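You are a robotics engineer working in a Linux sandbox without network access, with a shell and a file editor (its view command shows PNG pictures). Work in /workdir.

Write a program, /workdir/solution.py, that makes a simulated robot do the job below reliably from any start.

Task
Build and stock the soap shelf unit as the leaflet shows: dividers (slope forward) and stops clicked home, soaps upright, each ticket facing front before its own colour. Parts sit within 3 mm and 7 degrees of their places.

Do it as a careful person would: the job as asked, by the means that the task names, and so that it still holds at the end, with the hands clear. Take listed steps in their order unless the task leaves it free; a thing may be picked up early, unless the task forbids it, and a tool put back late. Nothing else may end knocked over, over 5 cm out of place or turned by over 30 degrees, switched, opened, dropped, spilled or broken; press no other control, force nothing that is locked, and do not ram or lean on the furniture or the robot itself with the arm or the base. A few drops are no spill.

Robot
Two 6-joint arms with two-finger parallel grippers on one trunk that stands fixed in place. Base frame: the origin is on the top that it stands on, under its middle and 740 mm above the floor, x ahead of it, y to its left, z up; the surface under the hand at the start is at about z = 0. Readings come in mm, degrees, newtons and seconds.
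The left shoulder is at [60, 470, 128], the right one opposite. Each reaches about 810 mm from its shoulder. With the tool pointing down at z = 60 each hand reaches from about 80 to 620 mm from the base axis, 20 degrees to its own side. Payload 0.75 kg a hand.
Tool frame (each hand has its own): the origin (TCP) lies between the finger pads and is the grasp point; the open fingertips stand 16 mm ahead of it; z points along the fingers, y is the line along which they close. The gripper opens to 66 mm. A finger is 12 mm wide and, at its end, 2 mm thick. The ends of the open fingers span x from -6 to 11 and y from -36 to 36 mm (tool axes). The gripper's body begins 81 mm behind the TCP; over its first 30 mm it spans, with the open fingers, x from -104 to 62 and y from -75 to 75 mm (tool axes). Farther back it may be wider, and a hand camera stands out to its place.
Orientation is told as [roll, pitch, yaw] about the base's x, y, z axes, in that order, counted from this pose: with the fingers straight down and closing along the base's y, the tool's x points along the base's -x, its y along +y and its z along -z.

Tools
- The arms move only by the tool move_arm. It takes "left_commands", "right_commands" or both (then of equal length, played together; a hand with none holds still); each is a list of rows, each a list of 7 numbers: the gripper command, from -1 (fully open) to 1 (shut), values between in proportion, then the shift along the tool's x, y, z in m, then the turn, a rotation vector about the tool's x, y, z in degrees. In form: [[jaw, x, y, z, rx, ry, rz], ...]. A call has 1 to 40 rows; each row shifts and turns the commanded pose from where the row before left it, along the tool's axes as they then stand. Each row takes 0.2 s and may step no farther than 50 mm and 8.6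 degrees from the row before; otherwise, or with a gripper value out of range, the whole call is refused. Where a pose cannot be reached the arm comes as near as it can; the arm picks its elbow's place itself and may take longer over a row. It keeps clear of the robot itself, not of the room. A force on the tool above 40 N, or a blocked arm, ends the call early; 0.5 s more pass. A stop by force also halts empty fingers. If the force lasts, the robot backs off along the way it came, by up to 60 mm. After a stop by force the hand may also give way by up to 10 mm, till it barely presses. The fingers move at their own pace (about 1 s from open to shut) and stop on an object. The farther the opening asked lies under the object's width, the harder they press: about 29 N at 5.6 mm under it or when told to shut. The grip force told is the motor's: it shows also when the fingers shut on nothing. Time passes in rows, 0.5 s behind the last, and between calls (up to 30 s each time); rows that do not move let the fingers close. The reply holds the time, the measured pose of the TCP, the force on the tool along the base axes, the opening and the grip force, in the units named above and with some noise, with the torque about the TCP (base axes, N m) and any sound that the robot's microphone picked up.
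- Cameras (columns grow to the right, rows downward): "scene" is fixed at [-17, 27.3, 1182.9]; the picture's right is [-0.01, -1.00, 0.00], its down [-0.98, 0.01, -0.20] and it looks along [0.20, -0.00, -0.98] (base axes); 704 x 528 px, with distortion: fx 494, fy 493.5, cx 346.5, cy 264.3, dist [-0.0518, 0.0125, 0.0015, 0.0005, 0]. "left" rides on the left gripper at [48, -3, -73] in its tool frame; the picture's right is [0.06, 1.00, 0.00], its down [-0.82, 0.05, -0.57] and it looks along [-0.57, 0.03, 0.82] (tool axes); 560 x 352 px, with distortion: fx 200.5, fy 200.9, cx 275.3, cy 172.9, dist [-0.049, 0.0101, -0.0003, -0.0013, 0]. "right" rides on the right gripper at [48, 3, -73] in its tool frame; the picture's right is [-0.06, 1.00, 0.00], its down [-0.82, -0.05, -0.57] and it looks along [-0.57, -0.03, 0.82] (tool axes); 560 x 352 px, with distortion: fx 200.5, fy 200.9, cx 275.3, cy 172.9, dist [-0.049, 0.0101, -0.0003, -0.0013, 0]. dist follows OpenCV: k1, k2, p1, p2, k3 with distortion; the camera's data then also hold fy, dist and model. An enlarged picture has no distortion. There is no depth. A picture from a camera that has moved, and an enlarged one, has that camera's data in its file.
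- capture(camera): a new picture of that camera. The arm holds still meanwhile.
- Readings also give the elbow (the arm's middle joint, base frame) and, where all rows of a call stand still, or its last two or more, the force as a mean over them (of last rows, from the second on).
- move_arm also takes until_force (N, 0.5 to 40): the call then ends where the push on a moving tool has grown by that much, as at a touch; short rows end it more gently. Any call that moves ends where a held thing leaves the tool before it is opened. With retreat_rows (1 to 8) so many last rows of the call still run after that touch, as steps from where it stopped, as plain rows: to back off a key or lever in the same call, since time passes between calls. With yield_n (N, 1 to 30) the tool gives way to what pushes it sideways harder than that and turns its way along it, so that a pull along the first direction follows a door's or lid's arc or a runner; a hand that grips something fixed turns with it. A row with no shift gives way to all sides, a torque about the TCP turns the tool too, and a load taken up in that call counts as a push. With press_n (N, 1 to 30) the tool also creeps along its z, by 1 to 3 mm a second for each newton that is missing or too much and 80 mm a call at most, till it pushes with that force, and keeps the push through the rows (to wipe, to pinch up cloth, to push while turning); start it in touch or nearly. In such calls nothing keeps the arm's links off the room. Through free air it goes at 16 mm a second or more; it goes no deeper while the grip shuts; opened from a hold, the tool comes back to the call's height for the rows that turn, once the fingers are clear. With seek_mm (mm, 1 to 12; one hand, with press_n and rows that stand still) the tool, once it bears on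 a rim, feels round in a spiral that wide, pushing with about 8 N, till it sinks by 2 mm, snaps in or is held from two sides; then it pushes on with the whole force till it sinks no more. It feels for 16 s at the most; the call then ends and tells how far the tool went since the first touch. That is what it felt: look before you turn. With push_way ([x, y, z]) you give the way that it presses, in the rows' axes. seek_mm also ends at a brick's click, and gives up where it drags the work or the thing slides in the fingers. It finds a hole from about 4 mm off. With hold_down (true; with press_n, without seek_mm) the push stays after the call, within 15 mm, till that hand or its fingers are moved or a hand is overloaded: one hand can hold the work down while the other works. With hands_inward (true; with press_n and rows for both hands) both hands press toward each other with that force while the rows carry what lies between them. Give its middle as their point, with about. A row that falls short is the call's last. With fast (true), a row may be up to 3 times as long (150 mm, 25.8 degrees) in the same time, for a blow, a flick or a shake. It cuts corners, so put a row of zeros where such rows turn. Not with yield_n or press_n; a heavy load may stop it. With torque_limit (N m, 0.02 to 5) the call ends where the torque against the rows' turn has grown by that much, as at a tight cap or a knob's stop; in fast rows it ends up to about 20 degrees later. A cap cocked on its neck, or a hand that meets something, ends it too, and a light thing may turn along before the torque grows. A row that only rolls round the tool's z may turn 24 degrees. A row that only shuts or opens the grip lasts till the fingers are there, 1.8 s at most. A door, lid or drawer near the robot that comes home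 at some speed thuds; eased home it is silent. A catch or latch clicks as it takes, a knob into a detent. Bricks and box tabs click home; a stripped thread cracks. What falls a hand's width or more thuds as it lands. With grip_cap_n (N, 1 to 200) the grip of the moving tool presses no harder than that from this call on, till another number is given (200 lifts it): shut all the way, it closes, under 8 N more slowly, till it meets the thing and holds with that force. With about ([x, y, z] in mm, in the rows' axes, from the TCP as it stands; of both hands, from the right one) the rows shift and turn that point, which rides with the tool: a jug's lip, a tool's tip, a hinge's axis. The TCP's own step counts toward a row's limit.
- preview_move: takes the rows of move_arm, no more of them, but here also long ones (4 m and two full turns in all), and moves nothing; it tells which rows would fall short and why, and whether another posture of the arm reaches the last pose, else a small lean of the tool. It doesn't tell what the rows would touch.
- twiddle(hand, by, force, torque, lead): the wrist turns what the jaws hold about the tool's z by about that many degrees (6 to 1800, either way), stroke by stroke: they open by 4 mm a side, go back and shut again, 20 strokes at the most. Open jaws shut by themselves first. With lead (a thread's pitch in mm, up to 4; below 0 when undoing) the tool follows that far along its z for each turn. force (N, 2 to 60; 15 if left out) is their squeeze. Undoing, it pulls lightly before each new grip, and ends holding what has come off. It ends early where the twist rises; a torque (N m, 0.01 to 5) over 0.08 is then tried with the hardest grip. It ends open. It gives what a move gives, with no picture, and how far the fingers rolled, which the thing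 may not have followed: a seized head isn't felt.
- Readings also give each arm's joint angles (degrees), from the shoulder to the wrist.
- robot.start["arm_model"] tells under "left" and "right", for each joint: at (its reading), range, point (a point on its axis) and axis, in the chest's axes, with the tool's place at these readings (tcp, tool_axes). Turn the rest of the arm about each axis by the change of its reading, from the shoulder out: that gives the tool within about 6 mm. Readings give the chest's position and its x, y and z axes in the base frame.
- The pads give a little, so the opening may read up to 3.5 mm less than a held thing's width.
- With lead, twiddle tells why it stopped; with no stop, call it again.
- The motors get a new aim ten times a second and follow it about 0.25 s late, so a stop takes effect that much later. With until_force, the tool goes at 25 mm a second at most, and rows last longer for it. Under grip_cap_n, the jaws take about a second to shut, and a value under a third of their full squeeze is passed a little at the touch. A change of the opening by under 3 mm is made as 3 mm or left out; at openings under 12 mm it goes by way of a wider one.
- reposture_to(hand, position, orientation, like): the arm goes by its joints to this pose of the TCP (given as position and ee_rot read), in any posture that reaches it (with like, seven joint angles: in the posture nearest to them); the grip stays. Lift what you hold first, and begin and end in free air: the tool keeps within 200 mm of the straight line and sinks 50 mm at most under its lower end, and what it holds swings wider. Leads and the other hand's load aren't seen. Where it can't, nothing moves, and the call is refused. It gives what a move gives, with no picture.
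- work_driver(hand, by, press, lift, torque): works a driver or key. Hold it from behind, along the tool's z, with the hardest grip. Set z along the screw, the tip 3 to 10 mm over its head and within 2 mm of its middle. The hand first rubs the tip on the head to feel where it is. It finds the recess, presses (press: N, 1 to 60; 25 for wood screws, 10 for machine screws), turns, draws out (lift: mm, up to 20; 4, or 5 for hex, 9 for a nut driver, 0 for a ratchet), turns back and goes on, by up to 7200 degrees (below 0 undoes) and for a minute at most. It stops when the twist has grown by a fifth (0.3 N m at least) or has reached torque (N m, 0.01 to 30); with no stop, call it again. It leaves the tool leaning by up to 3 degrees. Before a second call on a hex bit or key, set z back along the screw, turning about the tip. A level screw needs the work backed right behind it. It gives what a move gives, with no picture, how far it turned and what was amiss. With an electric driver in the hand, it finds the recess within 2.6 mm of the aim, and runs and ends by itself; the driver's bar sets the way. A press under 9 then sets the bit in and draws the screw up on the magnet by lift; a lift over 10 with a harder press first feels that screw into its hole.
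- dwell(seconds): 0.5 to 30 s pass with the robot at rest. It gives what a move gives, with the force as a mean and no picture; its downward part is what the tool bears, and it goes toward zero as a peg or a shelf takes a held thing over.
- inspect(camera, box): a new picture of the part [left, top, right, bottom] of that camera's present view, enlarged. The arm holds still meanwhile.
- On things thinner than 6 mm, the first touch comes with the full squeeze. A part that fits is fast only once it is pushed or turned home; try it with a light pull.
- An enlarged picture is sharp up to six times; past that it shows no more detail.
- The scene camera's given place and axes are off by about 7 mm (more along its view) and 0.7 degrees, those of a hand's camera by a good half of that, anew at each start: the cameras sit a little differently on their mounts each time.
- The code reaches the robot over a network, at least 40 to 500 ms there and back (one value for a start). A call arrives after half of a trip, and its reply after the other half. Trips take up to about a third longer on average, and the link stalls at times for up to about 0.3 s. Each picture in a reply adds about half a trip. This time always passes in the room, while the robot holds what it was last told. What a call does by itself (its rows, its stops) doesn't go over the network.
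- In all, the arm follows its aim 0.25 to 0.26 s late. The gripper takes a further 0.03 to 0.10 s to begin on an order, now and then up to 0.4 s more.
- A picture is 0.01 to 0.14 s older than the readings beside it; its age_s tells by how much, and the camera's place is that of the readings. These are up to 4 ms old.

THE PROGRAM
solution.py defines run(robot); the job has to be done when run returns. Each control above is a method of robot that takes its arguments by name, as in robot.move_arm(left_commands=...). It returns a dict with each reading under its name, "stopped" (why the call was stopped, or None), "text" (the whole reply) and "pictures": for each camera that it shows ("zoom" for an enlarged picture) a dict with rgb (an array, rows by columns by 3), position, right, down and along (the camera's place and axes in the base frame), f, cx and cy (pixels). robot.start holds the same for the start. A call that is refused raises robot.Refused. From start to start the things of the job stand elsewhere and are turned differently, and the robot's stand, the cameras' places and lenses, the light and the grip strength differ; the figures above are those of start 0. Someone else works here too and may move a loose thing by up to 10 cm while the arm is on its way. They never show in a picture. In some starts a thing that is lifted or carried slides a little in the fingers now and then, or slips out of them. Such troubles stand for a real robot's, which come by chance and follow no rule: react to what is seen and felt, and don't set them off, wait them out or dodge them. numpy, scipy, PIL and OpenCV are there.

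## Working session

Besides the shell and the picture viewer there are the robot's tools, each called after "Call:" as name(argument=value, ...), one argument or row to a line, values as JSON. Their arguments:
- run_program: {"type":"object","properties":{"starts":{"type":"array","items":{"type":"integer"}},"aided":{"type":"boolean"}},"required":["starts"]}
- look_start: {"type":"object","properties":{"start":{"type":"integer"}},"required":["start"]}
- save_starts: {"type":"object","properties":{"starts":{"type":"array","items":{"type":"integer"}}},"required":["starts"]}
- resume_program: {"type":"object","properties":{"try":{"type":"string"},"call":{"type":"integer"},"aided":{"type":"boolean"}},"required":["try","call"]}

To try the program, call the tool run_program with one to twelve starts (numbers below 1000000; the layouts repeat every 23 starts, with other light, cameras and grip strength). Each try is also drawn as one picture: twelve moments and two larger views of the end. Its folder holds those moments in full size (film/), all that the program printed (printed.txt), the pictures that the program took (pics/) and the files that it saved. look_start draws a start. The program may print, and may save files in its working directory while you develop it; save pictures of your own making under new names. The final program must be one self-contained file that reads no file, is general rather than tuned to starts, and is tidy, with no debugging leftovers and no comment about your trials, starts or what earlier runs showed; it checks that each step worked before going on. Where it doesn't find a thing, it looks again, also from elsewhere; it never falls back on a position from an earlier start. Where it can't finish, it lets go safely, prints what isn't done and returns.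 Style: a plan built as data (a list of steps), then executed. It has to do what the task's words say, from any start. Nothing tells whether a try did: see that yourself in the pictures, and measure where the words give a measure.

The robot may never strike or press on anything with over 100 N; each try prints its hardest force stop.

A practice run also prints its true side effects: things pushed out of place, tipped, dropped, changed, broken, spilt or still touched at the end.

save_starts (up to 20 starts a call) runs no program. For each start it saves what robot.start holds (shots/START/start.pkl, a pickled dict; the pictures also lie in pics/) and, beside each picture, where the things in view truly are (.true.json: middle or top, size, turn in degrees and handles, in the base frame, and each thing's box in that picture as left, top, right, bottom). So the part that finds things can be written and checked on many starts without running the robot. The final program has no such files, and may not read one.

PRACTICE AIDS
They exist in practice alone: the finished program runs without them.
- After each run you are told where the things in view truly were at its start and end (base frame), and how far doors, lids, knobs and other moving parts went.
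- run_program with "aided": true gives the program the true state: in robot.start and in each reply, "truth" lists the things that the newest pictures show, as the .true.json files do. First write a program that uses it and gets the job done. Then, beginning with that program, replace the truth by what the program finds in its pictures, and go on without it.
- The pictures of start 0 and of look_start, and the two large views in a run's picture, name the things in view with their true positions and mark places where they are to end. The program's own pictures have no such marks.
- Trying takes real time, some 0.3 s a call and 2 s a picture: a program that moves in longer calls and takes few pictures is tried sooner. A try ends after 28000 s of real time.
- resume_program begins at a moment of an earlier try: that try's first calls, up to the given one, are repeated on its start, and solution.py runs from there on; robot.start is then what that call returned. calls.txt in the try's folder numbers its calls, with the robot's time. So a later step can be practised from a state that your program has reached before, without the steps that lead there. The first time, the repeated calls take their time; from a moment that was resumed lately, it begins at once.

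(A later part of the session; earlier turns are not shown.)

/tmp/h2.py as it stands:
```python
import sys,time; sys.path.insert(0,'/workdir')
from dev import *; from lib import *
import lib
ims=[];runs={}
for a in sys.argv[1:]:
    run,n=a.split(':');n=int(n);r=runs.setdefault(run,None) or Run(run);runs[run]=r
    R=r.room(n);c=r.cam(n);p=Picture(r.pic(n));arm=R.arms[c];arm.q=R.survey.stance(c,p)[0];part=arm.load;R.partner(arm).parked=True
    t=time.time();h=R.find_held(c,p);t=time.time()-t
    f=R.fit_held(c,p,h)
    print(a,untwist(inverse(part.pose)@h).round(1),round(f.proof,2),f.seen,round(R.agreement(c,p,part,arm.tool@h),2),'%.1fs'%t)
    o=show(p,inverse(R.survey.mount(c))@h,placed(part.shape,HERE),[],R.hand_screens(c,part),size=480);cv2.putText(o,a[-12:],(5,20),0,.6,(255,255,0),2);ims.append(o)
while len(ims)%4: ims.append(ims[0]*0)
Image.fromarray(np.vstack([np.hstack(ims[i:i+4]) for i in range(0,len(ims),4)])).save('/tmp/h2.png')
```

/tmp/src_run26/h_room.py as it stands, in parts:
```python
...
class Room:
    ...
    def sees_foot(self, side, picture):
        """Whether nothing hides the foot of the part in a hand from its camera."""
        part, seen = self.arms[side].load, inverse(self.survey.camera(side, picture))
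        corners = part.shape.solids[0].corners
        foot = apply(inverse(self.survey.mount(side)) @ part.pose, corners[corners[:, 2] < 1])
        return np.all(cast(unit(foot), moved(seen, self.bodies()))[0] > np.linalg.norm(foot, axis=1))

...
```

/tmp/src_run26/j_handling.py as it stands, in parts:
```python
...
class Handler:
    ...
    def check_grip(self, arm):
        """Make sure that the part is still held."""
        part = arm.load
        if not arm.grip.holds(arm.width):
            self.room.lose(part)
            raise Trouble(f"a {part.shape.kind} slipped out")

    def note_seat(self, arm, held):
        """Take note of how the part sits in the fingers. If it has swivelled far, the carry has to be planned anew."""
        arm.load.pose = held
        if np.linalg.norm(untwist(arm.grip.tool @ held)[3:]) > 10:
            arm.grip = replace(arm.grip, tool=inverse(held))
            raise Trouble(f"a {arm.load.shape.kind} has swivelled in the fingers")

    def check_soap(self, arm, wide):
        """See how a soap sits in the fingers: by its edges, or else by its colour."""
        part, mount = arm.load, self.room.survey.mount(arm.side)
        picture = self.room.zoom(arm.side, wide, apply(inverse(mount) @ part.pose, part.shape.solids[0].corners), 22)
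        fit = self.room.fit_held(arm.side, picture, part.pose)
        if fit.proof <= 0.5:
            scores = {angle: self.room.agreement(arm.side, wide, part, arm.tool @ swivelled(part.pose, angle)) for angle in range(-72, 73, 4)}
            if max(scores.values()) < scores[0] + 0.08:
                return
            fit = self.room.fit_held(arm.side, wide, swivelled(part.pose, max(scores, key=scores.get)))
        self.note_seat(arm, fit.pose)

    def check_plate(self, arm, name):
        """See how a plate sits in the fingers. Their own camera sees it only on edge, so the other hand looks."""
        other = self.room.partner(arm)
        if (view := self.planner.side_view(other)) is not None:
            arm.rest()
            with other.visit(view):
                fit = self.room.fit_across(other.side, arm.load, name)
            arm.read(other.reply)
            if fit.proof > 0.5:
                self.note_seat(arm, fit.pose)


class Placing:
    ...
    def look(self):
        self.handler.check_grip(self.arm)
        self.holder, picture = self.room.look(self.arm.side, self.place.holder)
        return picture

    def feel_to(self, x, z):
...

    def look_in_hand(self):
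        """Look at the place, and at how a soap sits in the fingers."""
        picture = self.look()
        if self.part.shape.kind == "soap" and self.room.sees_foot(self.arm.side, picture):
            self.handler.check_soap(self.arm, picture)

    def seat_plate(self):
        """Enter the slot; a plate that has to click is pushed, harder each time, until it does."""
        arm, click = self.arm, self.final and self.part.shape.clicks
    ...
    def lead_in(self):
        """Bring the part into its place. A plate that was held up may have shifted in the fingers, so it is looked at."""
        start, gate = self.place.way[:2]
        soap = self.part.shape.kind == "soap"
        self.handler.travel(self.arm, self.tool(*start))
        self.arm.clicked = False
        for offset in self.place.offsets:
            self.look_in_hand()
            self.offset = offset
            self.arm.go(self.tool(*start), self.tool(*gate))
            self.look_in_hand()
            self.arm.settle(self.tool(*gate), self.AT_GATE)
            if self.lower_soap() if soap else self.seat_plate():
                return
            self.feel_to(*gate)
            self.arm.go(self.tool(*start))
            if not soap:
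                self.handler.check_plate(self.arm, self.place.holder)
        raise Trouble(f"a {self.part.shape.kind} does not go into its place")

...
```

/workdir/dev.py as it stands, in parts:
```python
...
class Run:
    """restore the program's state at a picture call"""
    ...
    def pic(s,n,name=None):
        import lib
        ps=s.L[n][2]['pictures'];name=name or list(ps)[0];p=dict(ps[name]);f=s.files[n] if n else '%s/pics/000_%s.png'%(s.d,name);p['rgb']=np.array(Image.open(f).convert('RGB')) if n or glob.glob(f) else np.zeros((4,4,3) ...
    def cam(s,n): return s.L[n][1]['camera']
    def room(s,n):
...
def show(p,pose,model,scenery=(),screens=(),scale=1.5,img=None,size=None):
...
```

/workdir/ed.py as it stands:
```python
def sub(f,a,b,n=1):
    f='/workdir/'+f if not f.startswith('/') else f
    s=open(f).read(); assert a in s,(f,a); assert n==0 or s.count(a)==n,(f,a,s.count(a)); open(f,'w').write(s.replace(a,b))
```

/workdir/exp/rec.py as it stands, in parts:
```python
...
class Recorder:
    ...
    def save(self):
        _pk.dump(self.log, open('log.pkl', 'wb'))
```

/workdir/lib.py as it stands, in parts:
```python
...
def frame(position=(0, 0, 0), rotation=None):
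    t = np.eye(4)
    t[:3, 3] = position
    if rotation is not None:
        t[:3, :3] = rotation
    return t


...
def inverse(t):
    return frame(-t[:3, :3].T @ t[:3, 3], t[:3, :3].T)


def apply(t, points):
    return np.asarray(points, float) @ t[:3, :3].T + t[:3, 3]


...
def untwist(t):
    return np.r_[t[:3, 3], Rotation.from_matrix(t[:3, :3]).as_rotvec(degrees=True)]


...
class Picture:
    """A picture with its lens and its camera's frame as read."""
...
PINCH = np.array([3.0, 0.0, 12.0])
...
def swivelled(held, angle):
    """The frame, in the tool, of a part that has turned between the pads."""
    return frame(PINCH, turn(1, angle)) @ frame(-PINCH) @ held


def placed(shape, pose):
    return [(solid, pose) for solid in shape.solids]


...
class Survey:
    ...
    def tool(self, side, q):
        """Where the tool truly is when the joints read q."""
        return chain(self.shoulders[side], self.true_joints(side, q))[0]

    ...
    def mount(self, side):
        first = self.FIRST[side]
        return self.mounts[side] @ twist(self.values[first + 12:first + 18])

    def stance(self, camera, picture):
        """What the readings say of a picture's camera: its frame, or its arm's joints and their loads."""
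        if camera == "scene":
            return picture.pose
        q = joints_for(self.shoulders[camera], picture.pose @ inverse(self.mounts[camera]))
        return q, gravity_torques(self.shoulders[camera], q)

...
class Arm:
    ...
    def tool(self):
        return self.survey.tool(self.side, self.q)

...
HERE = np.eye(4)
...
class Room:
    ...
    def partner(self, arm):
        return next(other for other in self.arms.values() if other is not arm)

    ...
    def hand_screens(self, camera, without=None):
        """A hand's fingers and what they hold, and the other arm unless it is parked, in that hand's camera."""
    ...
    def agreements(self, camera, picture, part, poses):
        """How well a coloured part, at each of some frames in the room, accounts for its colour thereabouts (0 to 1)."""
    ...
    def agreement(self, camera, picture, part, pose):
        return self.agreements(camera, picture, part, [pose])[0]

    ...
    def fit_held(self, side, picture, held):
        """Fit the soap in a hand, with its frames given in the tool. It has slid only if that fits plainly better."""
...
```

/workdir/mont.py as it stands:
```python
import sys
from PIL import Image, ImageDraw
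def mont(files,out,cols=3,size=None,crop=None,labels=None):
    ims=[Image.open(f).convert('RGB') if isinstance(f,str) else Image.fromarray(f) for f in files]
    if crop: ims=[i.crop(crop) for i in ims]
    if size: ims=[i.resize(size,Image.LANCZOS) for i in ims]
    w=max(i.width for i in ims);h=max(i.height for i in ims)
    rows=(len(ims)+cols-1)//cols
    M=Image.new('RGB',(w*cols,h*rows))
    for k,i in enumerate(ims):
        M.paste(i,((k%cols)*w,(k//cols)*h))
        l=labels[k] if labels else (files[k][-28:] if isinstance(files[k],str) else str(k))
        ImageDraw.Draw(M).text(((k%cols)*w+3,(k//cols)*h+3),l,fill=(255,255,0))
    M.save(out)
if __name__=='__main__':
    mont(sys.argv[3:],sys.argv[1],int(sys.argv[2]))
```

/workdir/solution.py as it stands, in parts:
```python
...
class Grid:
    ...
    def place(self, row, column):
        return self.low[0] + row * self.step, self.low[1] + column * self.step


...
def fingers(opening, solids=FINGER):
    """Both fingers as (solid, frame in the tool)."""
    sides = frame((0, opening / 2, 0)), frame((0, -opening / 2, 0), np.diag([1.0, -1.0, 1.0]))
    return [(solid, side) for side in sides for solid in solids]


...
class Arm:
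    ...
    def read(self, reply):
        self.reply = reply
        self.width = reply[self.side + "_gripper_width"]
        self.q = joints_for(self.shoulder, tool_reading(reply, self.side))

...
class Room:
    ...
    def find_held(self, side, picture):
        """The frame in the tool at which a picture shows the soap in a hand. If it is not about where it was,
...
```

```bash
cd /workdir; cat src/c_models.py src/d_fitting.py
```

```text
# ---------------------------------------------------------------- shapes of the things

# Rough tones (log brightness against the table, warm, green) of each material's top and side.
TONES = {
    "table": ((0.0, -0.1, 0.0), (0.0, -0.1, 0.0)),
    "base": ((0.0, -0.15, 0.0), (-0.9, 0.1, 0.2)),
    "slot": ((-1.5, -0.1, 0.0), (-1.5, -0.1, 0.0)),
    "wood": ((0.15, 0.65, 0.0), (-0.5, 0.7, 0.0)),
    "white": ((0.75, 0.0, 0.0), (0.0, 0.15, 0.0)),
    "band": ((0.0, -0.1, 0.0), (0.0, -0.1, 0.0)),
    "grey": ((0.5, -0.1, 0.0), (-0.25, 0.1, 0.0)),
    "dark": ((-0.35, -0.1, 0.0), (-1.0, 0.1, 0.0)),
    "green": ((0.2, 0.1, 0.55), (-0.6, 0.15, 0.8)),
    "pink": ((0.5, 0.35, -0.4), (-0.25, 0.45, -0.55)),
    "orange": ((0.4, 1.05, 0.0), (-0.35, 1.4, -0.05)),
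    "black": ((-1.3, 0.0, 0.0), (-1.3, 0.0, 0.0)),
    "unsure": ((-2.0, 0.0, 0.0), (-2.0, 0.0, 0.0)),
}
TONE_INDEX = {name: 2 * i for i, name in enumerate(TONES)}
COLOURS = ("green", "pink", "orange")
CHAMFER = 1.2


def contrast_between(one, other):
    """How the tones rise across an edge between two (material, face). Coloured things are told by colour alone."""
    a, b = (math.exp(TONES[name][face][0]) * np.r_[1, TONES[name][face][1:]] for name, face in (one, other))
    rise = (a - b) / (a[0] + b[0]) * (2, 3, 3)
    if one[0] == other[0]:
        return unit(rise) * (one[0] in ("base", "wood"))
    if one[0] in COLOURS or other[0] in COLOURS:
        return 1.3 * unit(np.r_[0, a[1:] / a[0] - b[1:] / b[0]])
    return unit(rise) * (np.linalg.norm(rise) > 0.3)


FACES = list(itertools.product(TONES, (0, 1)))
CONTRASTS = np.array([[contrast_between(one, other) for other in FACES] for one in FACES], np.float32)


class Solid:
    """A convex body with its faces, and points along its edges."""

    def __init__(self, corners, material, slots=(), spacing=1.5, edges=True):
        self.corners = np.array(corners, float)
        self.slots = np.array(slots, float).reshape(-1, 4)
        self.planes = np.unique(np.round(ConvexHull(self.corners).equations, 6) + 0.0, axis=0)
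        self.tones = TONE_INDEX[material] + (self.planes[:, 2] < 0.5)
        on = np.abs(self.corners @ self.planes[:, :3].T + self.planes[:, 3]) < 1e-2
        count = len(self.corners) if edges else 0
        lines = [(self.corners[i], self.corners[j]) for i in range(count) for j in range(i) if (on[i] & on[j]).sum() > 1]
        self.directions = np.unique(np.round([unit(b - a) for a, b in lines], 3).reshape(-1, 3), axis=0)
        top = self.corners[:, 2].max()
        for x, y, half_x, half_y in self.slots:
            for wider in (0, CHAMFER):
                rim = [np.array([x + i * (half_x + wider), y + j * (half_y + wider), top - CHAMFER + wider])
                       for i, j in ((1, 1), (1, -1), (-1, -1), (-1, 1))]
                lines += [(rim[i], rim[i - 1]) for i in range(4)]
        points, ways, numbers = [np.zeros((0, 3))], [np.zeros((0, 3))], [np.zeros(0, int)]
        for number, (a, b) in enumerate(lines):
            count = max(4, int(np.linalg.norm(b - a) / spacing))
            points.append(a + (b - a) * ((np.arange(count) + 0.5) / count)[:, None])
            ways.append(np.tile(unit(b - a), (count, 1)))
            numbers.append(np.full(count, number))
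        self.points, self.ways, self.lines = (np.concatenate(part) for part in (points, ways, numbers))

    def hit(self, origin, rays):
        """Ray lengths to the surface (inf on a miss) and the tones found there."""
        slope = rays @ self.planes[:, :3].T
        slope[np.abs(slope) < 1e-9] = 1e-9
        length = -(self.planes[:, :3] @ origin + self.planes[:, 3]) / slope
        entry = np.where(slope < 0, length, -np.inf)
        face, near = entry.argmax(1), entry.max(1)
        near = np.where((near < np.where(slope > 0, length, np.inf).min(1)) & (near > 0), near, np.inf)
        tones = self.tones[face]
        if len(self.slots):
            deeper = near + CHAMFER / np.maximum(-rays[:, 2], 1e-3)
            entered = self.in_slot(origin + rays * np.minimum(near, 1e6)[:, None], CHAMFER)
            sunk = entered & self.in_slot(origin + rays * np.minimum(deeper, 1e6)[:, None], 0)
            near, tones = np.where(entered, deeper, near), np.where(sunk, TONE_INDEX["slot"], tones)
        return near, tones

    def in_slot(self, points, wider):
        return np.all(np.abs(points[:, None, :2] - self.slots[:, :2]) < self.slots[:, 2:] + wider, -1).any(1)


def block(xs, ys, zs, material, **options):
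    return Solid([(x, y, z) for x in xs for y in ys for z in zs], material, **options)


@dataclass(frozen=True, eq=False)
class Shape:
    """A part's body. Its frame lies in the middle of its foot: x across its faces, z up."""
    kind: str
    material: str
    solids: tuple
    thickness: float
    length: float
    height: float

    @property
    def clicks(self):
        return self.kind not in ("ticket", "soap")

    @property
    def middle(self):
        return np.array([0.0, 0.0, self.height / 2])


def plate_shape(kind, material, thickness, length, height, *extras):
    body = block((-thickness / 2, thickness / 2), (-length / 2, length / 2), (0, height), material)
    return Shape(kind, material, (body,) + extras, thickness, length, height)


DIVIDER_OUTLINE = ((-50, 0), (50, 0), (50, 30), (14, 58), (-46, 58), (-50, 54))
DIVIDER = Shape("divider", "white", (Solid([(x, y, z) for x in (-2, 2) for y, z in DIVIDER_OUTLINE], "white"),), 4, 100, 58)
FRONT_STOP = plate_shape("front stop", "grey", 4, 48, 34)
RIB = Solid([(x, y, z) for y in (-1.5, 1.5) for x, z in ((2, 10), (16, 10), (2, 40))], "dark")
BACK_STOP = plate_shape("back stop", "dark", 4, 36, 60, RIB)
TICKETS = {colour: plate_shape("ticket", colour, 3, 48, 34) for colour in COLOURS}
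SOAP_BANDS = tuple(block(xs, (-26.6, 26.6), (0.3, 16), "band") for xs in ((-13.35, -13.1), (13.1, 13.35)))
SOAPS = {colour: Shape("soap", colour, (block((-13.3, 13.3), (-26.7, 26.7), (0.2, 83.7), colour),) + SOAP_BANDS, 27, 54, 84)
         for colour in COLOURS}

TABLE = block((-3000, 3000), (-3000, 3000), (-50, 0), "table", edges=False)

# The base's frame lies on the table under its middle, x toward its back, y to the left.
DECK = 18.0
SLOT_FLOOR = 9.0
LANES = (64.0, 0.0, -64.0)
DIVIDER_YS = (96.0, 32.0, -32.0, -96.0)
DIVIDER_X, BACK_STOP_X, FRONT_STOP_X, TICKET_X = 9.1, 33.2, -28.0, -57.1
RIM = 0.3
BASE_SLOTS = [(DIVIDER_X, y, 50 + RIM, 2 + RIM) for y in DIVIDER_YS] + [
    (x, y, shape.thickness / 2 + RIM, shape.length / 2 + RIM) for y in LANES
    for x, shape in ((BACK_STOP_X, BACK_STOP), (FRONT_STOP_X, FRONT_STOP), (TICKET_X, TICKETS["green"]))]
BASE = block((-72, 72), (-112, 112), (0, DECK), "base", slots=BASE_SLOTS)

# The rack's frame lies on the table under its middle ticket, x toward the dividers.
RACK_TOP, RACK_FLOOR = 14.0, 6.0
RACK = block((-17, 255), (-98, 98), (0, RACK_TOP), "wood", spacing=2.5)
RACK_DIVIDER_XS = (130.0, 166.0, 202.0, 238.0)
RACK_FRONT_STOP_X, RACK_BACK_STOP_X = 40.0, 80.0


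def wedge(material, *sections, **options):
    """Convex body through rectangles (z, xs, ys)."""
    return Solid([(x, y, z) for z, xs, ys in sections for x in xs for y in ys], material, **options)


# The hand in the tool's frame: one finger with the grip shut, and the body behind the fingers.
TIP = 16.0
FINGER_END, FINGER_WAIST = (TIP, (-1.1, 9.1), (0, 1.4)), (-24, (-14.8, 17.2), (3.9, 19.5))
FINGER_ROOT = wedge("unsure", (-22, (-15, 18), (3.7, 20)), (-50, (-27, 28), (6.5, 37)), (-81, (-27, 28), (9, 42)), spacing=4)
FINGER_SEEN = (wedge("black", FINGER_END, FINGER_WAIST, spacing=1.0), FINGER_ROOT)
FINGER = (wedge("unsure", (TIP, (-6, 10), (-0.4, 2.2)), (-24, (-16, 18), (3.3, 20.3)), spacing=3), FINGER_ROOT)
HAND_BODY = (block((-45, 62), (-75, 75), (-220, -81), "unsure", spacing=50),
             block((-104, -45), (-30, 30), (-150, -81), "unsure", spacing=50),
             block((34, 62), (-16, 16), (-81, -66), "unsure", spacing=50))
FOREARM_BODY = block((-40, 40), (-40, 40), (0, FOREARM), "unsure", spacing=300)
PINCH = np.array([3.0, 0.0, 12.0])


def fingers(opening, solids=FINGER):
    """Both fingers as (solid, frame in the tool)."""
    sides = frame((0, opening / 2, 0)), frame((0, -opening / 2, 0), np.diag([1.0, -1.0, 1.0]))
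    return [(solid, side) for side in sides for solid in solids]


def hand(opening):
    return fingers(opening) + [(solid, np.eye(4)) for solid in HAND_BODY]


def swivelled(held, angle):
    """The frame, in the tool, of a part that has turned between the pads."""
    return frame(PINCH, turn(1, angle)) @ frame(-PINCH) @ held


def placed(shape, pose):
    return [(solid, pose) for solid in shape.solids]


def moved(t, bodies):
    return [(solid, t @ pose) for solid, pose in bodies]


def gap(body, other):
    """The widest gap between two convex bodies along any axis that could part them."""
    (a, b), t = (body[0], other[0]), inverse(other[1]) @ body[1]
    crossed = np.cross((a.directions @ t[:3, :3].T)[:, None], b.directions).reshape(-1, 3)
    axes = np.vstack([a.planes[:, :3] @ t[:3, :3].T, b.planes[:, :3], unit(crossed[np.abs(crossed).max(1) > 0.05])])
    first, second = apply(t, a.corners) @ axes.T, b.corners @ axes.T
    return np.maximum(first.min(0) - second.max(0), second.min(0) - first.max(0)).max()


class Obstacles:
    """Bodies to keep clear of."""

    def __init__(self, bodies):
        self.bodies = bodies
        corners = [apply(pose, solid.corners) for solid, pose in bodies]
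        self.low, self.high = np.array([c.min(0) for c in corners]), np.array([c.max(0) for c in corners])

    def clearance(self, bodies, enough):
        """The least gap to some moving bodies, or `enough` where it is wider."""
        for solid, pose in bodies:
            corners = apply(pose, solid.corners)
            apart = np.maximum(self.low - corners.max(0), corners.min(0) - self.high).max(1)
            for index in np.flatnonzero(apart < enough):
                enough = min(enough, gap((solid, pose), self.bodies[index]))
        return enough


def cast(rays, bodies):
    """Lengths and tones of what the camera's rays meet first among bodies in the camera's frame."""
    nearest, tones = np.full(len(rays), np.inf), np.zeros(len(rays), int)
    for solid, pose in bodies:
        length, tone = solid.hit(-pose[:3, 3] @ pose[:3, :3], rays @ pose[:3, :3])
        closer = length < nearest
        nearest[closer], tones[closer] = length[closer], tone[closer]
    return nearest, tones
# ---------------------------------------------------------------- fitting shapes to a picture

@dataclass
class Edges:
    """Points on a model's edges that a picture should show; a contrast of zero means either way."""
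    points: np.ndarray
    ways: np.ndarray
    lines: np.ndarray
    contrast: np.ndarray
    outline: np.ndarray


@dataclass
class Fit:
    """A model's frame in the camera, what the picture tells of it, and how many of its edge points were seen:
    their number, their share, and their share among those that would move if the frame were wrong."""
    pose: np.ndarray
    information: np.ndarray
    seen: int = 0
    share: float = 0.0
    proof: float = 0.0


def normals_of(picture, pose, points, ways):
    pixels = picture.project(apply(pose, points))
    along = unit(picture.project(apply(pose, points + 0.2 * ways)) - pixels)
    return pixels, np.stack([-along[:, 1], along[:, 0]], 1)


def visible_edges(picture, pose, model, scenery, screens):
    """The model's edge points in view. Scenery (model's frame) and screens (camera's) only hide."""
    points = np.concatenate([apply(t, solid.points) for solid, t in model])
    ways = np.concatenate([solid.ways @ t[:3, :3].T for solid, t in model])
    lines = np.concatenate([solid.lines + 200 * i for i, (solid, _) in enumerate(model)])
    seen = apply(pose, points)
    pixels, normals = normals_of(picture, pose, points, ways)
    keep = (seen[:, 2] > 20) & picture.holds(pixels, 4) & (np.abs(np.sum(unit(seen) * (ways @ pose[:3, :3].T), 1)) < 0.97)
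    points, ways, lines, seen, pixels, normals = (a[keep] for a in (points, ways, lines, seen, pixels, normals))
    bodies = moved(pose, model + scenery) + screens
    distance = np.linalg.norm(seen, axis=1)
    keep = cast(unit(seen), bodies)[0] > distance - 0.3
    points, ways, lines, seen, pixels, normals = (a[keep] for a in (points, ways, lines, seen, pixels, normals))
    side = normals * (0.25 * picture.focal[0] / seen[:, 2])[:, None]
    (one, ahead), (other, behind) = (cast(unit(picture.rays(pixels + s)), bodies) for s in (side, -side))
    outline = np.maximum(one, other) > np.minimum(one, other) + 4
    keep = (ahead != behind) & (np.maximum(ahead, behind) < TONE_INDEX["unsure"])
    return Edges(points[keep], ways[keep], lines[keep], CONTRASTS[ahead, behind][keep], outline[keep])


def edge_responses(picture, pose, edges, reach):
    """For each point, how well the picture shows its edge at offsets along its normal."""
    pixels, normals = normals_of(picture, pose, edges.points, edges.ways)
    offsets = np.arange(-math.ceil(reach) - 1.5, math.ceil(reach) + 1.6, 0.5)
    spots = pixels[:, None] + normals[:, None] * offsets[:, None]
    along = np.stack([normals[:, 1], -normals[:, 0]], 1)[:, None]
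    profile = sum(picture.sample(spots + k * along) for k in (-1, 0, 1)) / 3
    profile = (profile[:, :-2] + profile[:, 1:-1] + profile[:, 2:]) / 3
    ahead, behind = profile[:, 4:], profile[:, :-4]
    light = cv2.blur(profile[..., 0], (31, 1), borderType=cv2.BORDER_REPLICATE)
    rise = (ahead - behind) / (light[:, 2:-2, None] + 3)
    rise = np.where(edges.contrast.any(1)[:, None], np.einsum("noc,nc->no", rise, edges.contrast),
                    np.linalg.norm(rise, axis=2))
    return pixels, normals, offsets[3:-3], rise * picture.holds(spots[:, 3:-3], 1.5)


def edge_peaks(offsets, rise, reach):
    """Offset and strength of the best edge on each normal; near ones count for more."""
    peak = (rise[:, 1:-1] >= rise[:, :-2]) & (rise[:, 1:-1] > rise[:, 2:])
    worth = np.sqrt(np.clip(rise[:, 1:-1], 0, 0.6)) * peak * np.exp(-0.5 * (offsets[1:-1] / reach) ** 2)
    best, row = worth.argmax(1), np.arange(len(rise))
    before, at, after = rise[row, best], rise[row, best + 1], rise[row, best + 2]
    fine = 0.25 * (before - after) / np.minimum(before - 2 * at + after, -1e-6)
    return offsets[best + 1] + np.clip(fine, -0.25, 0.25), np.where(worth[row, best] > 0, at, 0.0)


def edge_slopes(picture, pose, points, normals):
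    """Pixels that each point moves along its normal per mm and degree of the model."""
    seen = apply(pose, points)
    pixels = picture.project(seen)
    slope = np.stack([np.sum((picture.project(seen + 0.01 * pose[:3, i]) - pixels) * normals, 1) for i in range(3)], 1) * 100
    return np.hstack([slope, np.radians(np.cross(points, slope))])


def line_shares(edges):
    """The points of one edge err together, so a long edge counts for less than its length."""
    return 1 / (1 + np.bincount(edges.lines)[edges.lines] / 4)


def search_edges(picture, pose, edges, doubt):
    """The frame, among those that the doubt allows along its three loosest ways, in which most edges are shown."""
    if len(edges.points) < 6:
        return pose
    shares, root = line_shares(edges) * np.where(edges.outline, 1, 0.25), np.linalg.cholesky(doubt)
    slopes = edge_slopes(picture, pose, edges.points, normals_of(picture, pose, edges.points, edges.ways)[1])
    ways = root @ np.linalg.svd(slopes @ root * np.sqrt(shares)[:, None], full_matrices=False)[2][:3].T
    moves = slopes @ ways
    shares *= np.sqrt(np.linalg.norm(moves, axis=1))
    widest = 2.5 * np.abs(moves).max(0)
    counts = np.clip(widest / 1.2, 1, 13).astype(int)
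    trials = np.stack(np.meshgrid(*(np.linspace(-2.5, 2.5, 2 * count + 1) for count in counts)), -1).reshape(-1, 3)
    _, _, offsets, rise = edge_responses(picture, pose, edges, min(widest.sum(), 90))
    worth = np.sqrt(np.clip(rise - 0.03, 0, 0.5)).astype(np.float32)
    worth = cv2.dilate(worth, np.ones((1, 2 * int((widest / counts).max() / 1.5) + 1))) * (shares / shares.sum())[:, None]
    scores = -0.004 * np.sum(trials ** 2, 1)
    for row, move in zip(worth, moves):
        scores += row.take(np.rint(2 * (trials @ move - offsets[0])).astype(int), mode="clip")
    return pose @ twist(ways @ trials[np.argmax(scores)])


def fit_edges(picture, guess, doubt, model, scenery=(), screens=(), reaches=(4, 3, 2, 1.5), start=None):
    """Fit a model's frame in the camera to the picture; doubt is the covariance of the guess."""
    pose, prior = start, np.linalg.inv(doubt)
    if start is None:
        pose = search_edges(picture, guess, visible_edges(picture, guess, model, list(scenery), list(screens)), doubt)
        reaches = np.multiply(reaches, max(1.0, picture.focal[0] / np.linalg.norm(guess[:3, 3]) / 2.5))
    for round_, reach in enumerate(reaches):
        if round_ % 2 == 0:
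            edges = visible_edges(picture, pose, model, list(scenery), list(screens))
        if len(edges.points) < 6:
            return Fit(guess, np.zeros((6, 6)))
        pixels, normals, offsets, rise = edge_responses(picture, pose, edges, reach)
        found, strength = edge_peaks(offsets, rise, reach)
        slopes = edge_slopes(picture, pose, edges.points, normals)
        blur = 0.25 + 0.1 * picture.focal[0] / apply(pose, edges.points)[:, 2]
        trust = np.clip((strength - 0.04) / 0.2, 0, 1) / blur ** 2 * line_shares(edges)
        off, step = untwist(inverse(guess) @ pose), np.zeros(6)
        for scale in (reach, reach, reach / 1.5, reach / 2, reach / 2):
            miss = found - slopes @ step
            weight = trust / (1 + (miss / (scale * np.maximum(blur / 0.5, 1))) ** 2) ** 2
            information = slopes.T @ (slopes * weight[:, None])
            step = np.linalg.solve(information + prior, slopes.T @ (weight * found) - prior @ off)
        pose = pose @ twist(step)
        good = (np.abs(found - slopes @ step) < 2.5 * blur) & (strength > 0.08)
    plain = 0.2 + edges.contrast.any(1)
    telling = plain * line_shares(edges) * np.sqrt(np.sum(slopes @ doubt * slopes, 1))
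    return Fit(pose, information, int(good.sum()), np.average(good, weights=plain), np.average(good, weights=telling))


def reaches_for(picture, guess, doubt):
    """How many pixels to search on each side of an edge, round by round."""
    reach = np.clip(3 * math.sqrt(np.trace(doubt[:3, :3])) * picture.focal[0] / np.linalg.norm(guess[:3, 3]), 4, 20)
    return (reach, reach, reach / 1.5, reach / 2, 3, 2, 1.5, 1.5) if reach > 5 else (4, 3, 2, 1.5)


def spread(shift, angle):
    """Covariance of a frame from the spreads of its three shifts and three turns."""
    return np.diag(np.r_[np.broadcast_to(shift, 3), np.broadcast_to(angle, 3)].astype(float) ** 2)


def adjoint(t):
    """Matrix that carries a small motion (mm, degrees) of frame t into the frame that t is given in."""
    r = t[:3, :3]
    return np.block([[r, np.radians(np.cross(t[:3, 3], r.T).T)], [np.zeros((3, 3)), r]])


def carried(doubt, t):
    a = adjoint(t)
    return a @ doubt @ a.T
```

```bash
cd /workdir; grep -n "^def \|^class \|^[A-Z_]* =" src/a_geometry.py src/b_picture.py src/e_survey.py src/f_finding.py; grep -n -A6 "def swivelled\|def slid_on_level\|def spread\|def carried" src/*.py | head -60; ls runs | tail -45 | tr '\n' ' '
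```

```text
src/a_geometry.py:17:def turn(axis, degrees):
src/a_geometry.py:26:def frame(position=(0, 0, 0), rotation=None):
src/a_geometry.py:34:def flat(x, y, yaw=0.0, z=0.0):
src/a_geometry.py:38:def inverse(t):
src/a_geometry.py:42:def apply(t, points):
src/a_geometry.py:46:def twist(six):
src/a_geometry.py:51:def untwist(t):
src/a_geometry.py:55:def shifted(t, offset):
src/a_geometry.py:59:def yaw_of(t):
src/a_geometry.py:63:def levelled(t):
src/a_geometry.py:67:def slid_on_level(old, new, point):
src/a_geometry.py:73:def distance(a, b):
src/a_geometry.py:77:def unit(v):
src/a_geometry.py:81:def between(a, b, share):
src/a_geometry.py:86:DOWN = np.diag([-1.0, 1.0, -1.0])
src/a_geometry.py:91:UPPER_ARM = np.array([60.0, 0.0, 300.0])
src/a_geometry.py:92:FOREARM = 300.0
src/a_geometry.py:93:HAND = 200.0
src/a_geometry.py:94:JOINT_AXES = (2, 1, 1, 2, 1, 2)
src/a_geometry.py:95:JOINT_LOW = np.array([-172.0, -100.0, 4.0, -172.0, -102.0, -172.0])
src/a_geometry.py:96:JOINT_HIGH = np.array([172.0, 68.0, 174.0, 172.0, 123.0, 172.0])
src/a_geometry.py:99:def chain(shoulder, q):
src/a_geometry.py:113:def joints_for(shoulder, tool):
src/b_picture.py:3:class Picture:
src/b_picture.py:63:def ramp(values, zero, one):
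src/b_picture.py:67:def tones_of(rgb):
src/b_picture.py:74:class Grid:
src/b_picture.py:89:def from_above(picture, camera, grid, z, image=None):
src/b_picture.py:96:def best_match(image, grid, pattern, yaws, reach, within=np.inf):
src/e_survey.py:3:SIDES = ("left", "right")
src/e_survey.py:6:def tool_reading(reply, side):
src/e_survey.py:11:def gravity_torques(shoulder, q):
src/e_survey.py:23:class Survey:
src/f_finding.py:3:BENCH = Grid((-40, -640), (640, 560), 2.0)
src/f_finding.py:6:RESTS = [[flat(0, 0, yaw, z) @ frame(rotation=lie) for yaw in range(0, yaws, 10)]
src/f_finding.py:10:def contrast_pattern(inside, around):
src/f_finding.py:14:def slot_pattern(x, y):
src/f_finding.py:19:def board_pattern(x, y):
src/f_finding.py:25:def find_base(picture, camera, grid, yaws, within=np.inf, screens=()):
src/f_finding.py:35:def find_rack(picture, camera):
src/f_finding.py:42:def outline(picture, pose, solid):
src/f_finding.py:47:def filled(polygon, size):
src/f_finding.py:52:def point_at(picture, camera, pixel, z):
src/f_finding.py:58:def match_soap(picture, camera, image, pixel, shape, rests):
src/f_finding.py:80:def soap_middle(picture, camera, image, pixel, shape):
src/f_finding.py:90:def soap_patches(picture, camera, image, shape):
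src/a_geometry.py:67:def slid_on_level(old, new, point):
src/a_geometry.py-68-    """The frame that comes nearest to `new` by shifting and turning `old` on the level, about a point of its own."""
src/a_geometry.py-69-    pivot = frame(apply(old, point))
src/a_geometry.py-70-    return pivot @ levelled(inverse(pivot) @ new @ inverse(old) @ pivot) @ inverse(pivot) @ old
src/a_geometry.py-71-
src/a_geometry.py-72-
src/a_geometry.py-73-def distance(a, b):
--
src/c_models.py:172:def swivelled(held, angle):
src/c_models.py-173-    """The frame, in the tool, of a part that has turned between the pads."""
src/c_models.py-174-    return frame(PINCH, turn(1, angle)) @ frame(-PINCH) @ held
src/c_models.py-175-
src/c_models.py-176-
src/c_models.py-177-def placed(shape, pose):
src/c_models.py-178-    return [(solid, pose) for solid in shape.solids]
--
src/d_fitting.py:145:def spread(shift, angle):
src/d_fitting.py-146-    """Covariance of a frame from the spreads of its three shifts and three turns."""
src/d_fitting.py-147-    return np.diag(np.r_[np.broadcast_to(shift, 3), np.broadcast_to(angle, 3)].astype(float) ** 2)
src/d_fitting.py-148-
src/d_fitting.py-149-
src/d_fitting.py-150-def adjoint(t):
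src/d_fitting.py-151-    """Matrix that carries a small motion (mm, degrees) of frame t into the frame that t is given in."""
--
src/d_fitting.py:156:def carried(doubt, t):
src/d_fitting.py-157-    a = adjoint(t)
src/d_fitting.py-158-    return a @ doubt @ a.T
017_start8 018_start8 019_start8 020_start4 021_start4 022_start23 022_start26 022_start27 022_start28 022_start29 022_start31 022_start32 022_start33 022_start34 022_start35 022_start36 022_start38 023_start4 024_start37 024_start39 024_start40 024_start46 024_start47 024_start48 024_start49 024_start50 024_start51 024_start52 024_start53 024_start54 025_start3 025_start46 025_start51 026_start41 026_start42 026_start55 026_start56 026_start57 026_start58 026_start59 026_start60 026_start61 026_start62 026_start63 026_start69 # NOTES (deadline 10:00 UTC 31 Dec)
```

```bash
cd /workdir; cp -r src /tmp/src_ctx9a; cat ed.py; cat > /tmp/e_b1.py <<'EOF'
import sys; sys.path.insert(0,'/workdir')
from ed import sub
import re
s=open('src/j_handling.py').read()
a=s.index('    def check_soap(self, arm, wide):'); b=s.index('    def check_plate(')
s=s[:a]+s[b:]
open('src/j_handling.py','w').write(s)
sub('j_handling','''        self.handler.check_grip(self.arm)
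        self.holder, picture = self.room.look(self.arm.side, self.place.holder)
        return picture
''','''        """Look at the place, and at how a soap sits in the fingers."""
        arm = self.arm
        self.handler.check_grip(arm)
        self.holder, picture = self.room.look(arm.side, self.place.holder)
        if self.part.shape.kind == "soap":
            self.handler.note_seat(arm, self.room.find_held(arm.side, picture))
''')
sub('j_handling','''    def look_in_hand(self):
        """Look at the place, and at how a soap sits in the fingers."""
        picture = self.look()
        if self.part.shape.kind == "soap" and self.room.sees_foot(self.arm.side, picture):
            self.handler.check_soap(self.arm, picture)

''','')
sub('j_handling','self.look_in_hand()','self.look()',2)
EOF
python3 /tmp/e_b1.py; python3 build.py; grep -n "look_in_hand\|sees_foot\|check_soap" solution.py; python3 /tmp/h2.py 026_start41:707 026_start41:710 026_start57:570 024_start50:626
```

```text
def sub(f,a,b,n=1):
    f='/workdir/'+f if not f.startswith('/') else f
    s=open(f).read(); assert a in s,(f,a); assert n==0 or s.count(a)==n,(f,a,s.count(a)); open(f,'w').write(s.replace(a,b))
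1834:    def look_in_hand(self):
1837:        if self.part.shape.kind == "soap" and self.room.sees_foot(self.arm.side, picture):
1838:            self.handler.check_soap(self.arm, picture)
1873:            self.look_in_hand()
1876:            self.look_in_hand()
026_start41:707 [ 32.2  -2.2   6.5  -0.3 -36.4  -0.6] 0.43 114 0.59 2.8s
026_start41:710 [ 32.2  -2.    6.5  -0.3 -36.3  -0.3] 0.41 120 0.59 2.8s
026_start57:570 [-0.3 -0.3 -2.3  0.  -0.1 -0.1] 0.64 46 0.71 0.1s
024_start50:626 [ 5.4 -1.5  2.9 -0.1 -5.2 -0.2] 0.59 103 0.79 0.1sTraceback (most recent call last):
  File "/tmp/e_b1.py", line 8, in <module>
    sub('j_handling','''        self.handler.check_grip(self.arm)
    ~~~^^^^^^^^^^^^^^^^^^^^^^^^^^^^^^^^^^^^^^^^^^^^^^^^^^^^^^^^^^
            self.holder, picture = self.room.look(self.arm.side, self.place.holder)
            ^^^^^^^^^^^^^^^^^^^^^^^^^^^^^^^^^^^^^^^^^^^^^^^^^^^^^^^^^^^^^^^^^^^^^^^
    ...<6 lines>...
                self.handler.note_seat(arm, self.room.find_held(arm.side, picture))
                ^^^^^^^^^^^^^^^^^^^^^^^^^^^^^^^^^^^^^^^^^^^^^^^^^^^^^^^^^^^^^^^^^^^
    ''')
    ^^^^
  File "/workdir/ed.py", line 3, in sub
    s=open(f).read(); assert a in s,(f,a); assert n==0 or s.count(a)==n,(f,a,s.count(a)); open(f,'w').write(s.replace(a,b))
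      ~~~~^^^
FileNotFoundError: [Errno 2] No such file or directory: '/workdir/j_handling'
```

```bash
cd /workdir; cat > ed.py <<'EOF'
import os,glob
def path(f):
    if f.startswith('/'): return f
    if os.path.exists('/workdir/'+f): return '/workdir/'+f
    return glob.glob('/workdir/src/'+f+'*')[0]
def sub(f,a,b,n=1):
    f=path(f)
    s=open(f).read(); assert a in s,(f,a); assert n==0 or s.count(a)==n,(f,a,s.count(a)); open(f,'w').write(s.replace(a,b))
def cut(f,a,b,new=''):
    """replace from the start of a up to the start of b"""
    f=path(f);s=open(f).read();assert s.count(a)==1,(f,a,s.count(a));i=s.index(a);j=s.index(b,i+len(a)) if b else len(s);open(f,'w').write(s[:i]+new+s[j:])
EOF
cp /tmp/src_ctx9a/j_handling.py src/; python3 /tmp/e_b1.py; python3 build.py; grep -n "look_in_hand\|sees_foot\|check_soap" solution.py; grep -n "" runs/026_start41/log.txt | sed -n '/^[0-9]*: *69[0-9] /,/^[0-9]*: *73[0-9] /p' | cut -c1-190 | head -60
```

```text
769: 690  1102   seat True (0, 0) 0.82
770: 691  1104   jaw 66.00 65.70 0.00 [ 0.7 -0.5  0.4  0.2  0.1 -0.1]
771: 692  1106   go [ 1.9  0.8  2.5 -0.1  0.1  0.1]
772: 693  1106   part soap [0.5 0.3 2.  0.  0.  0. ] 299 0.73 0.67 
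773: 693  1106   put [ 21.8 -33.5  13.5 -93.2  50.   93.2]
774: 695  1113 soaps [('p', 473, -295, 36), ('g', 168, -38, 'lies [[-1.0, 0.0, 0.0], [0.0, 0.0, 0.0]]')]
775: 695  1113 HOP right table [168.5 -38.2] -> table [ 135. -180.] 54/33/50 yaw 0 32.67
776: 696  1124   travel [ 0.1  0.8 -0.1  0.3  0.  -0.2]
777: 697  1124   part soap [-0.8 -2.2 -0.8 -0.1  0.   0. ] 332 0.81 0.74 
778: 698  1126   go [-0.6  1.   0.6  0.2  0.   0.3]
779: 699  1126   part soap [-0.7  0.   0.1  0.   0.   0. ] 332 0.81 0.74 
780: 699  1126   settle 0 [-0.5  0.2  1.3  0.4  0.1  0.3] -> [-0.5  0.2  1.3  0.4  0.1  0.3]
781: 700  1129   go [ 0.3 -0.2  0.1  0.2 -0.2  0. ]
782: 701  1129   part soap [-0.5 -0.2  0.2  0.   0.   0. ] 246 0.74 0.68 
783: 701  1129   settle 0 [ 0.  -0.5  1.5  0.4 -0.2  0.2] -> [ 0.  -0.5  1.5  0.4 -0.2  0.2]
784: 704  1134   jaw 0 53.80 8.30 [ 0.8 -0.1  0.2 -0.1 -0.1  0.4]
785: 705  1135   go [-0.2 -1.4 -0.2 -0.2  0.1 -0.1]
786: 705  1135   held [-0.9  0.   0.2  0.   0.3  0. ]
787: 706  1144   travel [-0.2 -1.1  2.6 -0.2  0.1 -0.1]
788: 708  1144   hold 53.5 soap [0. 0. 0. 0. 0. 0.] 0 0.00 
789: 709  1148   go [-0.8 -0.9 -0.7 -0.3  0.1  0.1]
790: 711  1148   hold 53.5 soap [0.1 0.  0.2 0.  0.  0. ] 2 0.00 
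791: 712  1151   settle 1 [-1.4 -1.4 -0.7 -0.2  0.2  0. ] -> [ 0.   0.3  1.1  0.2 -0.1  0.1]
792: 713  1152   go [ 0.4 -0.2 -0.3  0.  -0.1  0. ]
793: 714  1152   settle 0 [-0.5  0.1 -0.1  0.  -0.1  0. ] -> [-0.5  0.1 -0.1  0.  -0.1  0. ]
794: 715  1153   seat True (0, 0) -0.41
795: 716  1155   jaw 66.00 65.70 0.00 [-0.2  0.1  0.   0.  -0.1  0. ]
796: 717  1157   go [-0.3 -1.1 -1.8 -0.6 -0.1  0. ]
797: 718  1157   part soap [ 2.4 -4.2  1.   0.   0.  -0.1] 40 0.20 0.23 
798: 718  1157 NOT SHOWN 0.20 0.59
799: 718  1157 LOSE Sgreen table [ 135. -180.    0.]
800: 719  1157   part soap [ 1.9 -4.8  2.3  0.   0.   2.6] 73 0.47 0.54 
801: 719  1157   part soap [ 2.4  0.8  7.2 -6.4  0.   0. ] 75 0.19 0.28 
802: 719  1157   part soap [-6.4  2.1  6.3  0.   7.9  0. ] 145 0.29 0.29 
803: 719  1157   part soap [ 0.1 17.6  3.7  0.   0.  11.2] 51 0.27 0.16 
804: 719  1157   part soap [ 2.7 -1.7  5.  -1.9  0.   0. ] 17 0.78 0.79 
805: 719  1157   part soap [ 0.7  1.5 -3.5  0.  -0.7  0. ] 0 0.00 0.00 
806: 719  1157 soaps [('p', 473, -295, 36), ('g', 151, -182, 163)]
807: 719  1157 TROUBLE carry_out a soap is not where it was
808: 719  1157 RECOVER
809: 722  1165   fit scene base [-0.1 -0.1  0.3  0.   0.1  0. ] 2575 0.76
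810: 724  1165   fit scene rack [ 0.   0.2 -0.4  0.   0.   0. ] 568 1.00
811: 725  1165 soaps [('p', 473, -295, 36), ('g', 151, -182, 163)]
812: 726  1165 soaps [('p', 473, -295, 36), ('g', 151, -182, 163)]
813: 726  1165 HOP right table [ 151.1 -181.9] -> base [16.7 64. ] 54/17/-0 yaw 180 1.40
814: 727  1175   travel [0.9 2.2 2.4 0.5 0.  0.3]
815: 728  1175   part soap [-2.5 -1.1  0.   0.  -0.1 16.9] 228 0.85 0.85 
816: 729  1177   go [-1.3  0.4  1.3  0.2  0.   0.5]
817: 730  1177   part soap [-0.1  0.  -0.1  0.  -0.1  0. ] 228 0.81 0.80 
```

View /tmp/h2.png

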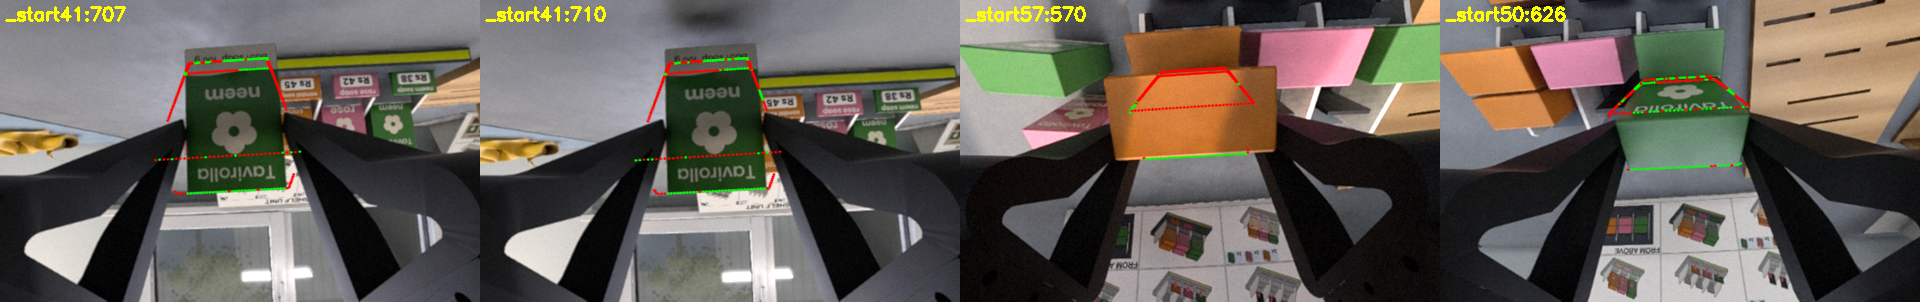

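```bash
cd /workdir; cat > /tmp/h3.py <<'EOF'
import sys,time; sys.path.insert(0,'/workdir')
from dev import *; from lib import *
ims=[]
for a in sys.argv[1:]:
    run,n=a.split(':');n=int(n);r=Run(run)
    R=r.room(n);c=r.cam(n);p=Picture(r.pic(n));arm=R.arms[c];arm.q=R.survey.stance(c,p)[0];part=arm.load;R.partner(arm).parked=True
    held=part.pose;pinch=apply(inverse(held),PINCH);print('pinch',pinch)
    G=[(x,z,an) for x in (-18,-12,-6,0,6,12,18) for z in np.arange(14,87,4) for an in range(-72,73,6)]
    P=[swivelled(held@frame((pinch[0]-x,0,pinch[2]-z)),an) for x,z,an in G]
    t=time.time();A=R.agreements(c,p,part,[arm.tool@g for g in P]);print(time.time()-t)
    res=[]
    for k in np.argsort(-A)[:24]:
        f=R.fit_held(c,p,P[k]);ag=R.agreement(c,p,part,arm.tool@f.pose);res.append((f.proof/2+ag,G[k],round(A[k],2),round(f.proof,2),round(ag,2),f.seen,f.pose))
    res.sort(key=lambda x:-x[0])
    for x in res[:4]:
        print(x[:6],apply(inverse(x[6]),PINCH).round(1),untwist(inverse(held)@x[6])[3:].round(1))
        ims.append(show(p,inverse(R.survey.mount(c))@x[6],placed(part.shape,HERE),[],R.hand_screens(c,part),size=480))
Image.fromarray(np.vstack([np.hstack(ims[i:i+4]) for i in range(0,len(ims),4)])).save('/tmp/h2.png')
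EOF
python3 /tmp/h3.py 026_start41:707 026_start57:570
```

```text
pinch [ 0.66 -0.   50.76]
8.209192514419556
(np.float64(1.090341706440587), (-18, np.int64(50), 0), np.float32(0.65), np.float64(0.69), np.float32(0.75), 247) [-17.9  -0.1  50.9] [-0.2  0.4  0.3]
(np.float64(1.0729331610690895), (-18, np.int64(54), 0), np.float32(0.6), np.float64(0.65), np.float32(0.75), 245) [-17.9  -0.2  51.2] [-0.1  0.2  0. ]
(np.float64(1.0433912008059945), (-18, np.int64(54), -6), np.float32(0.62), np.float64(0.59), np.float32(0.75), 228) [-17.4  -0.4  50.7] [-0.1  0.4  0.2]
(np.float64(0.9281794862392526), (-18, np.int64(46), 18), np.float32(0.62), np.float64(0.45), np.float32(0.7), 97) [-18.1   1.8  45.9] [-0.1 17.9 -0.3]
pinch [ 0.18 -0.   67.09]
8.093514204025269
(np.float64(1.3644058193792032), (0, np.int64(46), -48), np.float32(0.81), np.float64(0.94), np.float32(0.89), 143) [-5.2 -0.3 43.4] [ -0.  -37.4   0. ]
(np.float64(1.295686242740407), (6, np.int64(46), -18), np.float32(0.82), np.float64(0.8), np.float32(0.9), 44) [ 6.5 -0.5 46. ] [ -0.1 -18.7  -0.1]
(np.float64(1.2931072767613097), (0, np.int64(42), -30), np.float32(0.84), np.float64(0.77), np.float32(0.91), 42) [ 0.   0.3 44.8] [  0.  -29.4   0.1]
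(np.float64(1.2589542898089074), (-6, np.int64(46), -42), np.float32(0.83), np.float64(0.75), np.float32(0.88), 138) [-4.9  0.8 45.6] [  0.2 -37.9   0.7]
```

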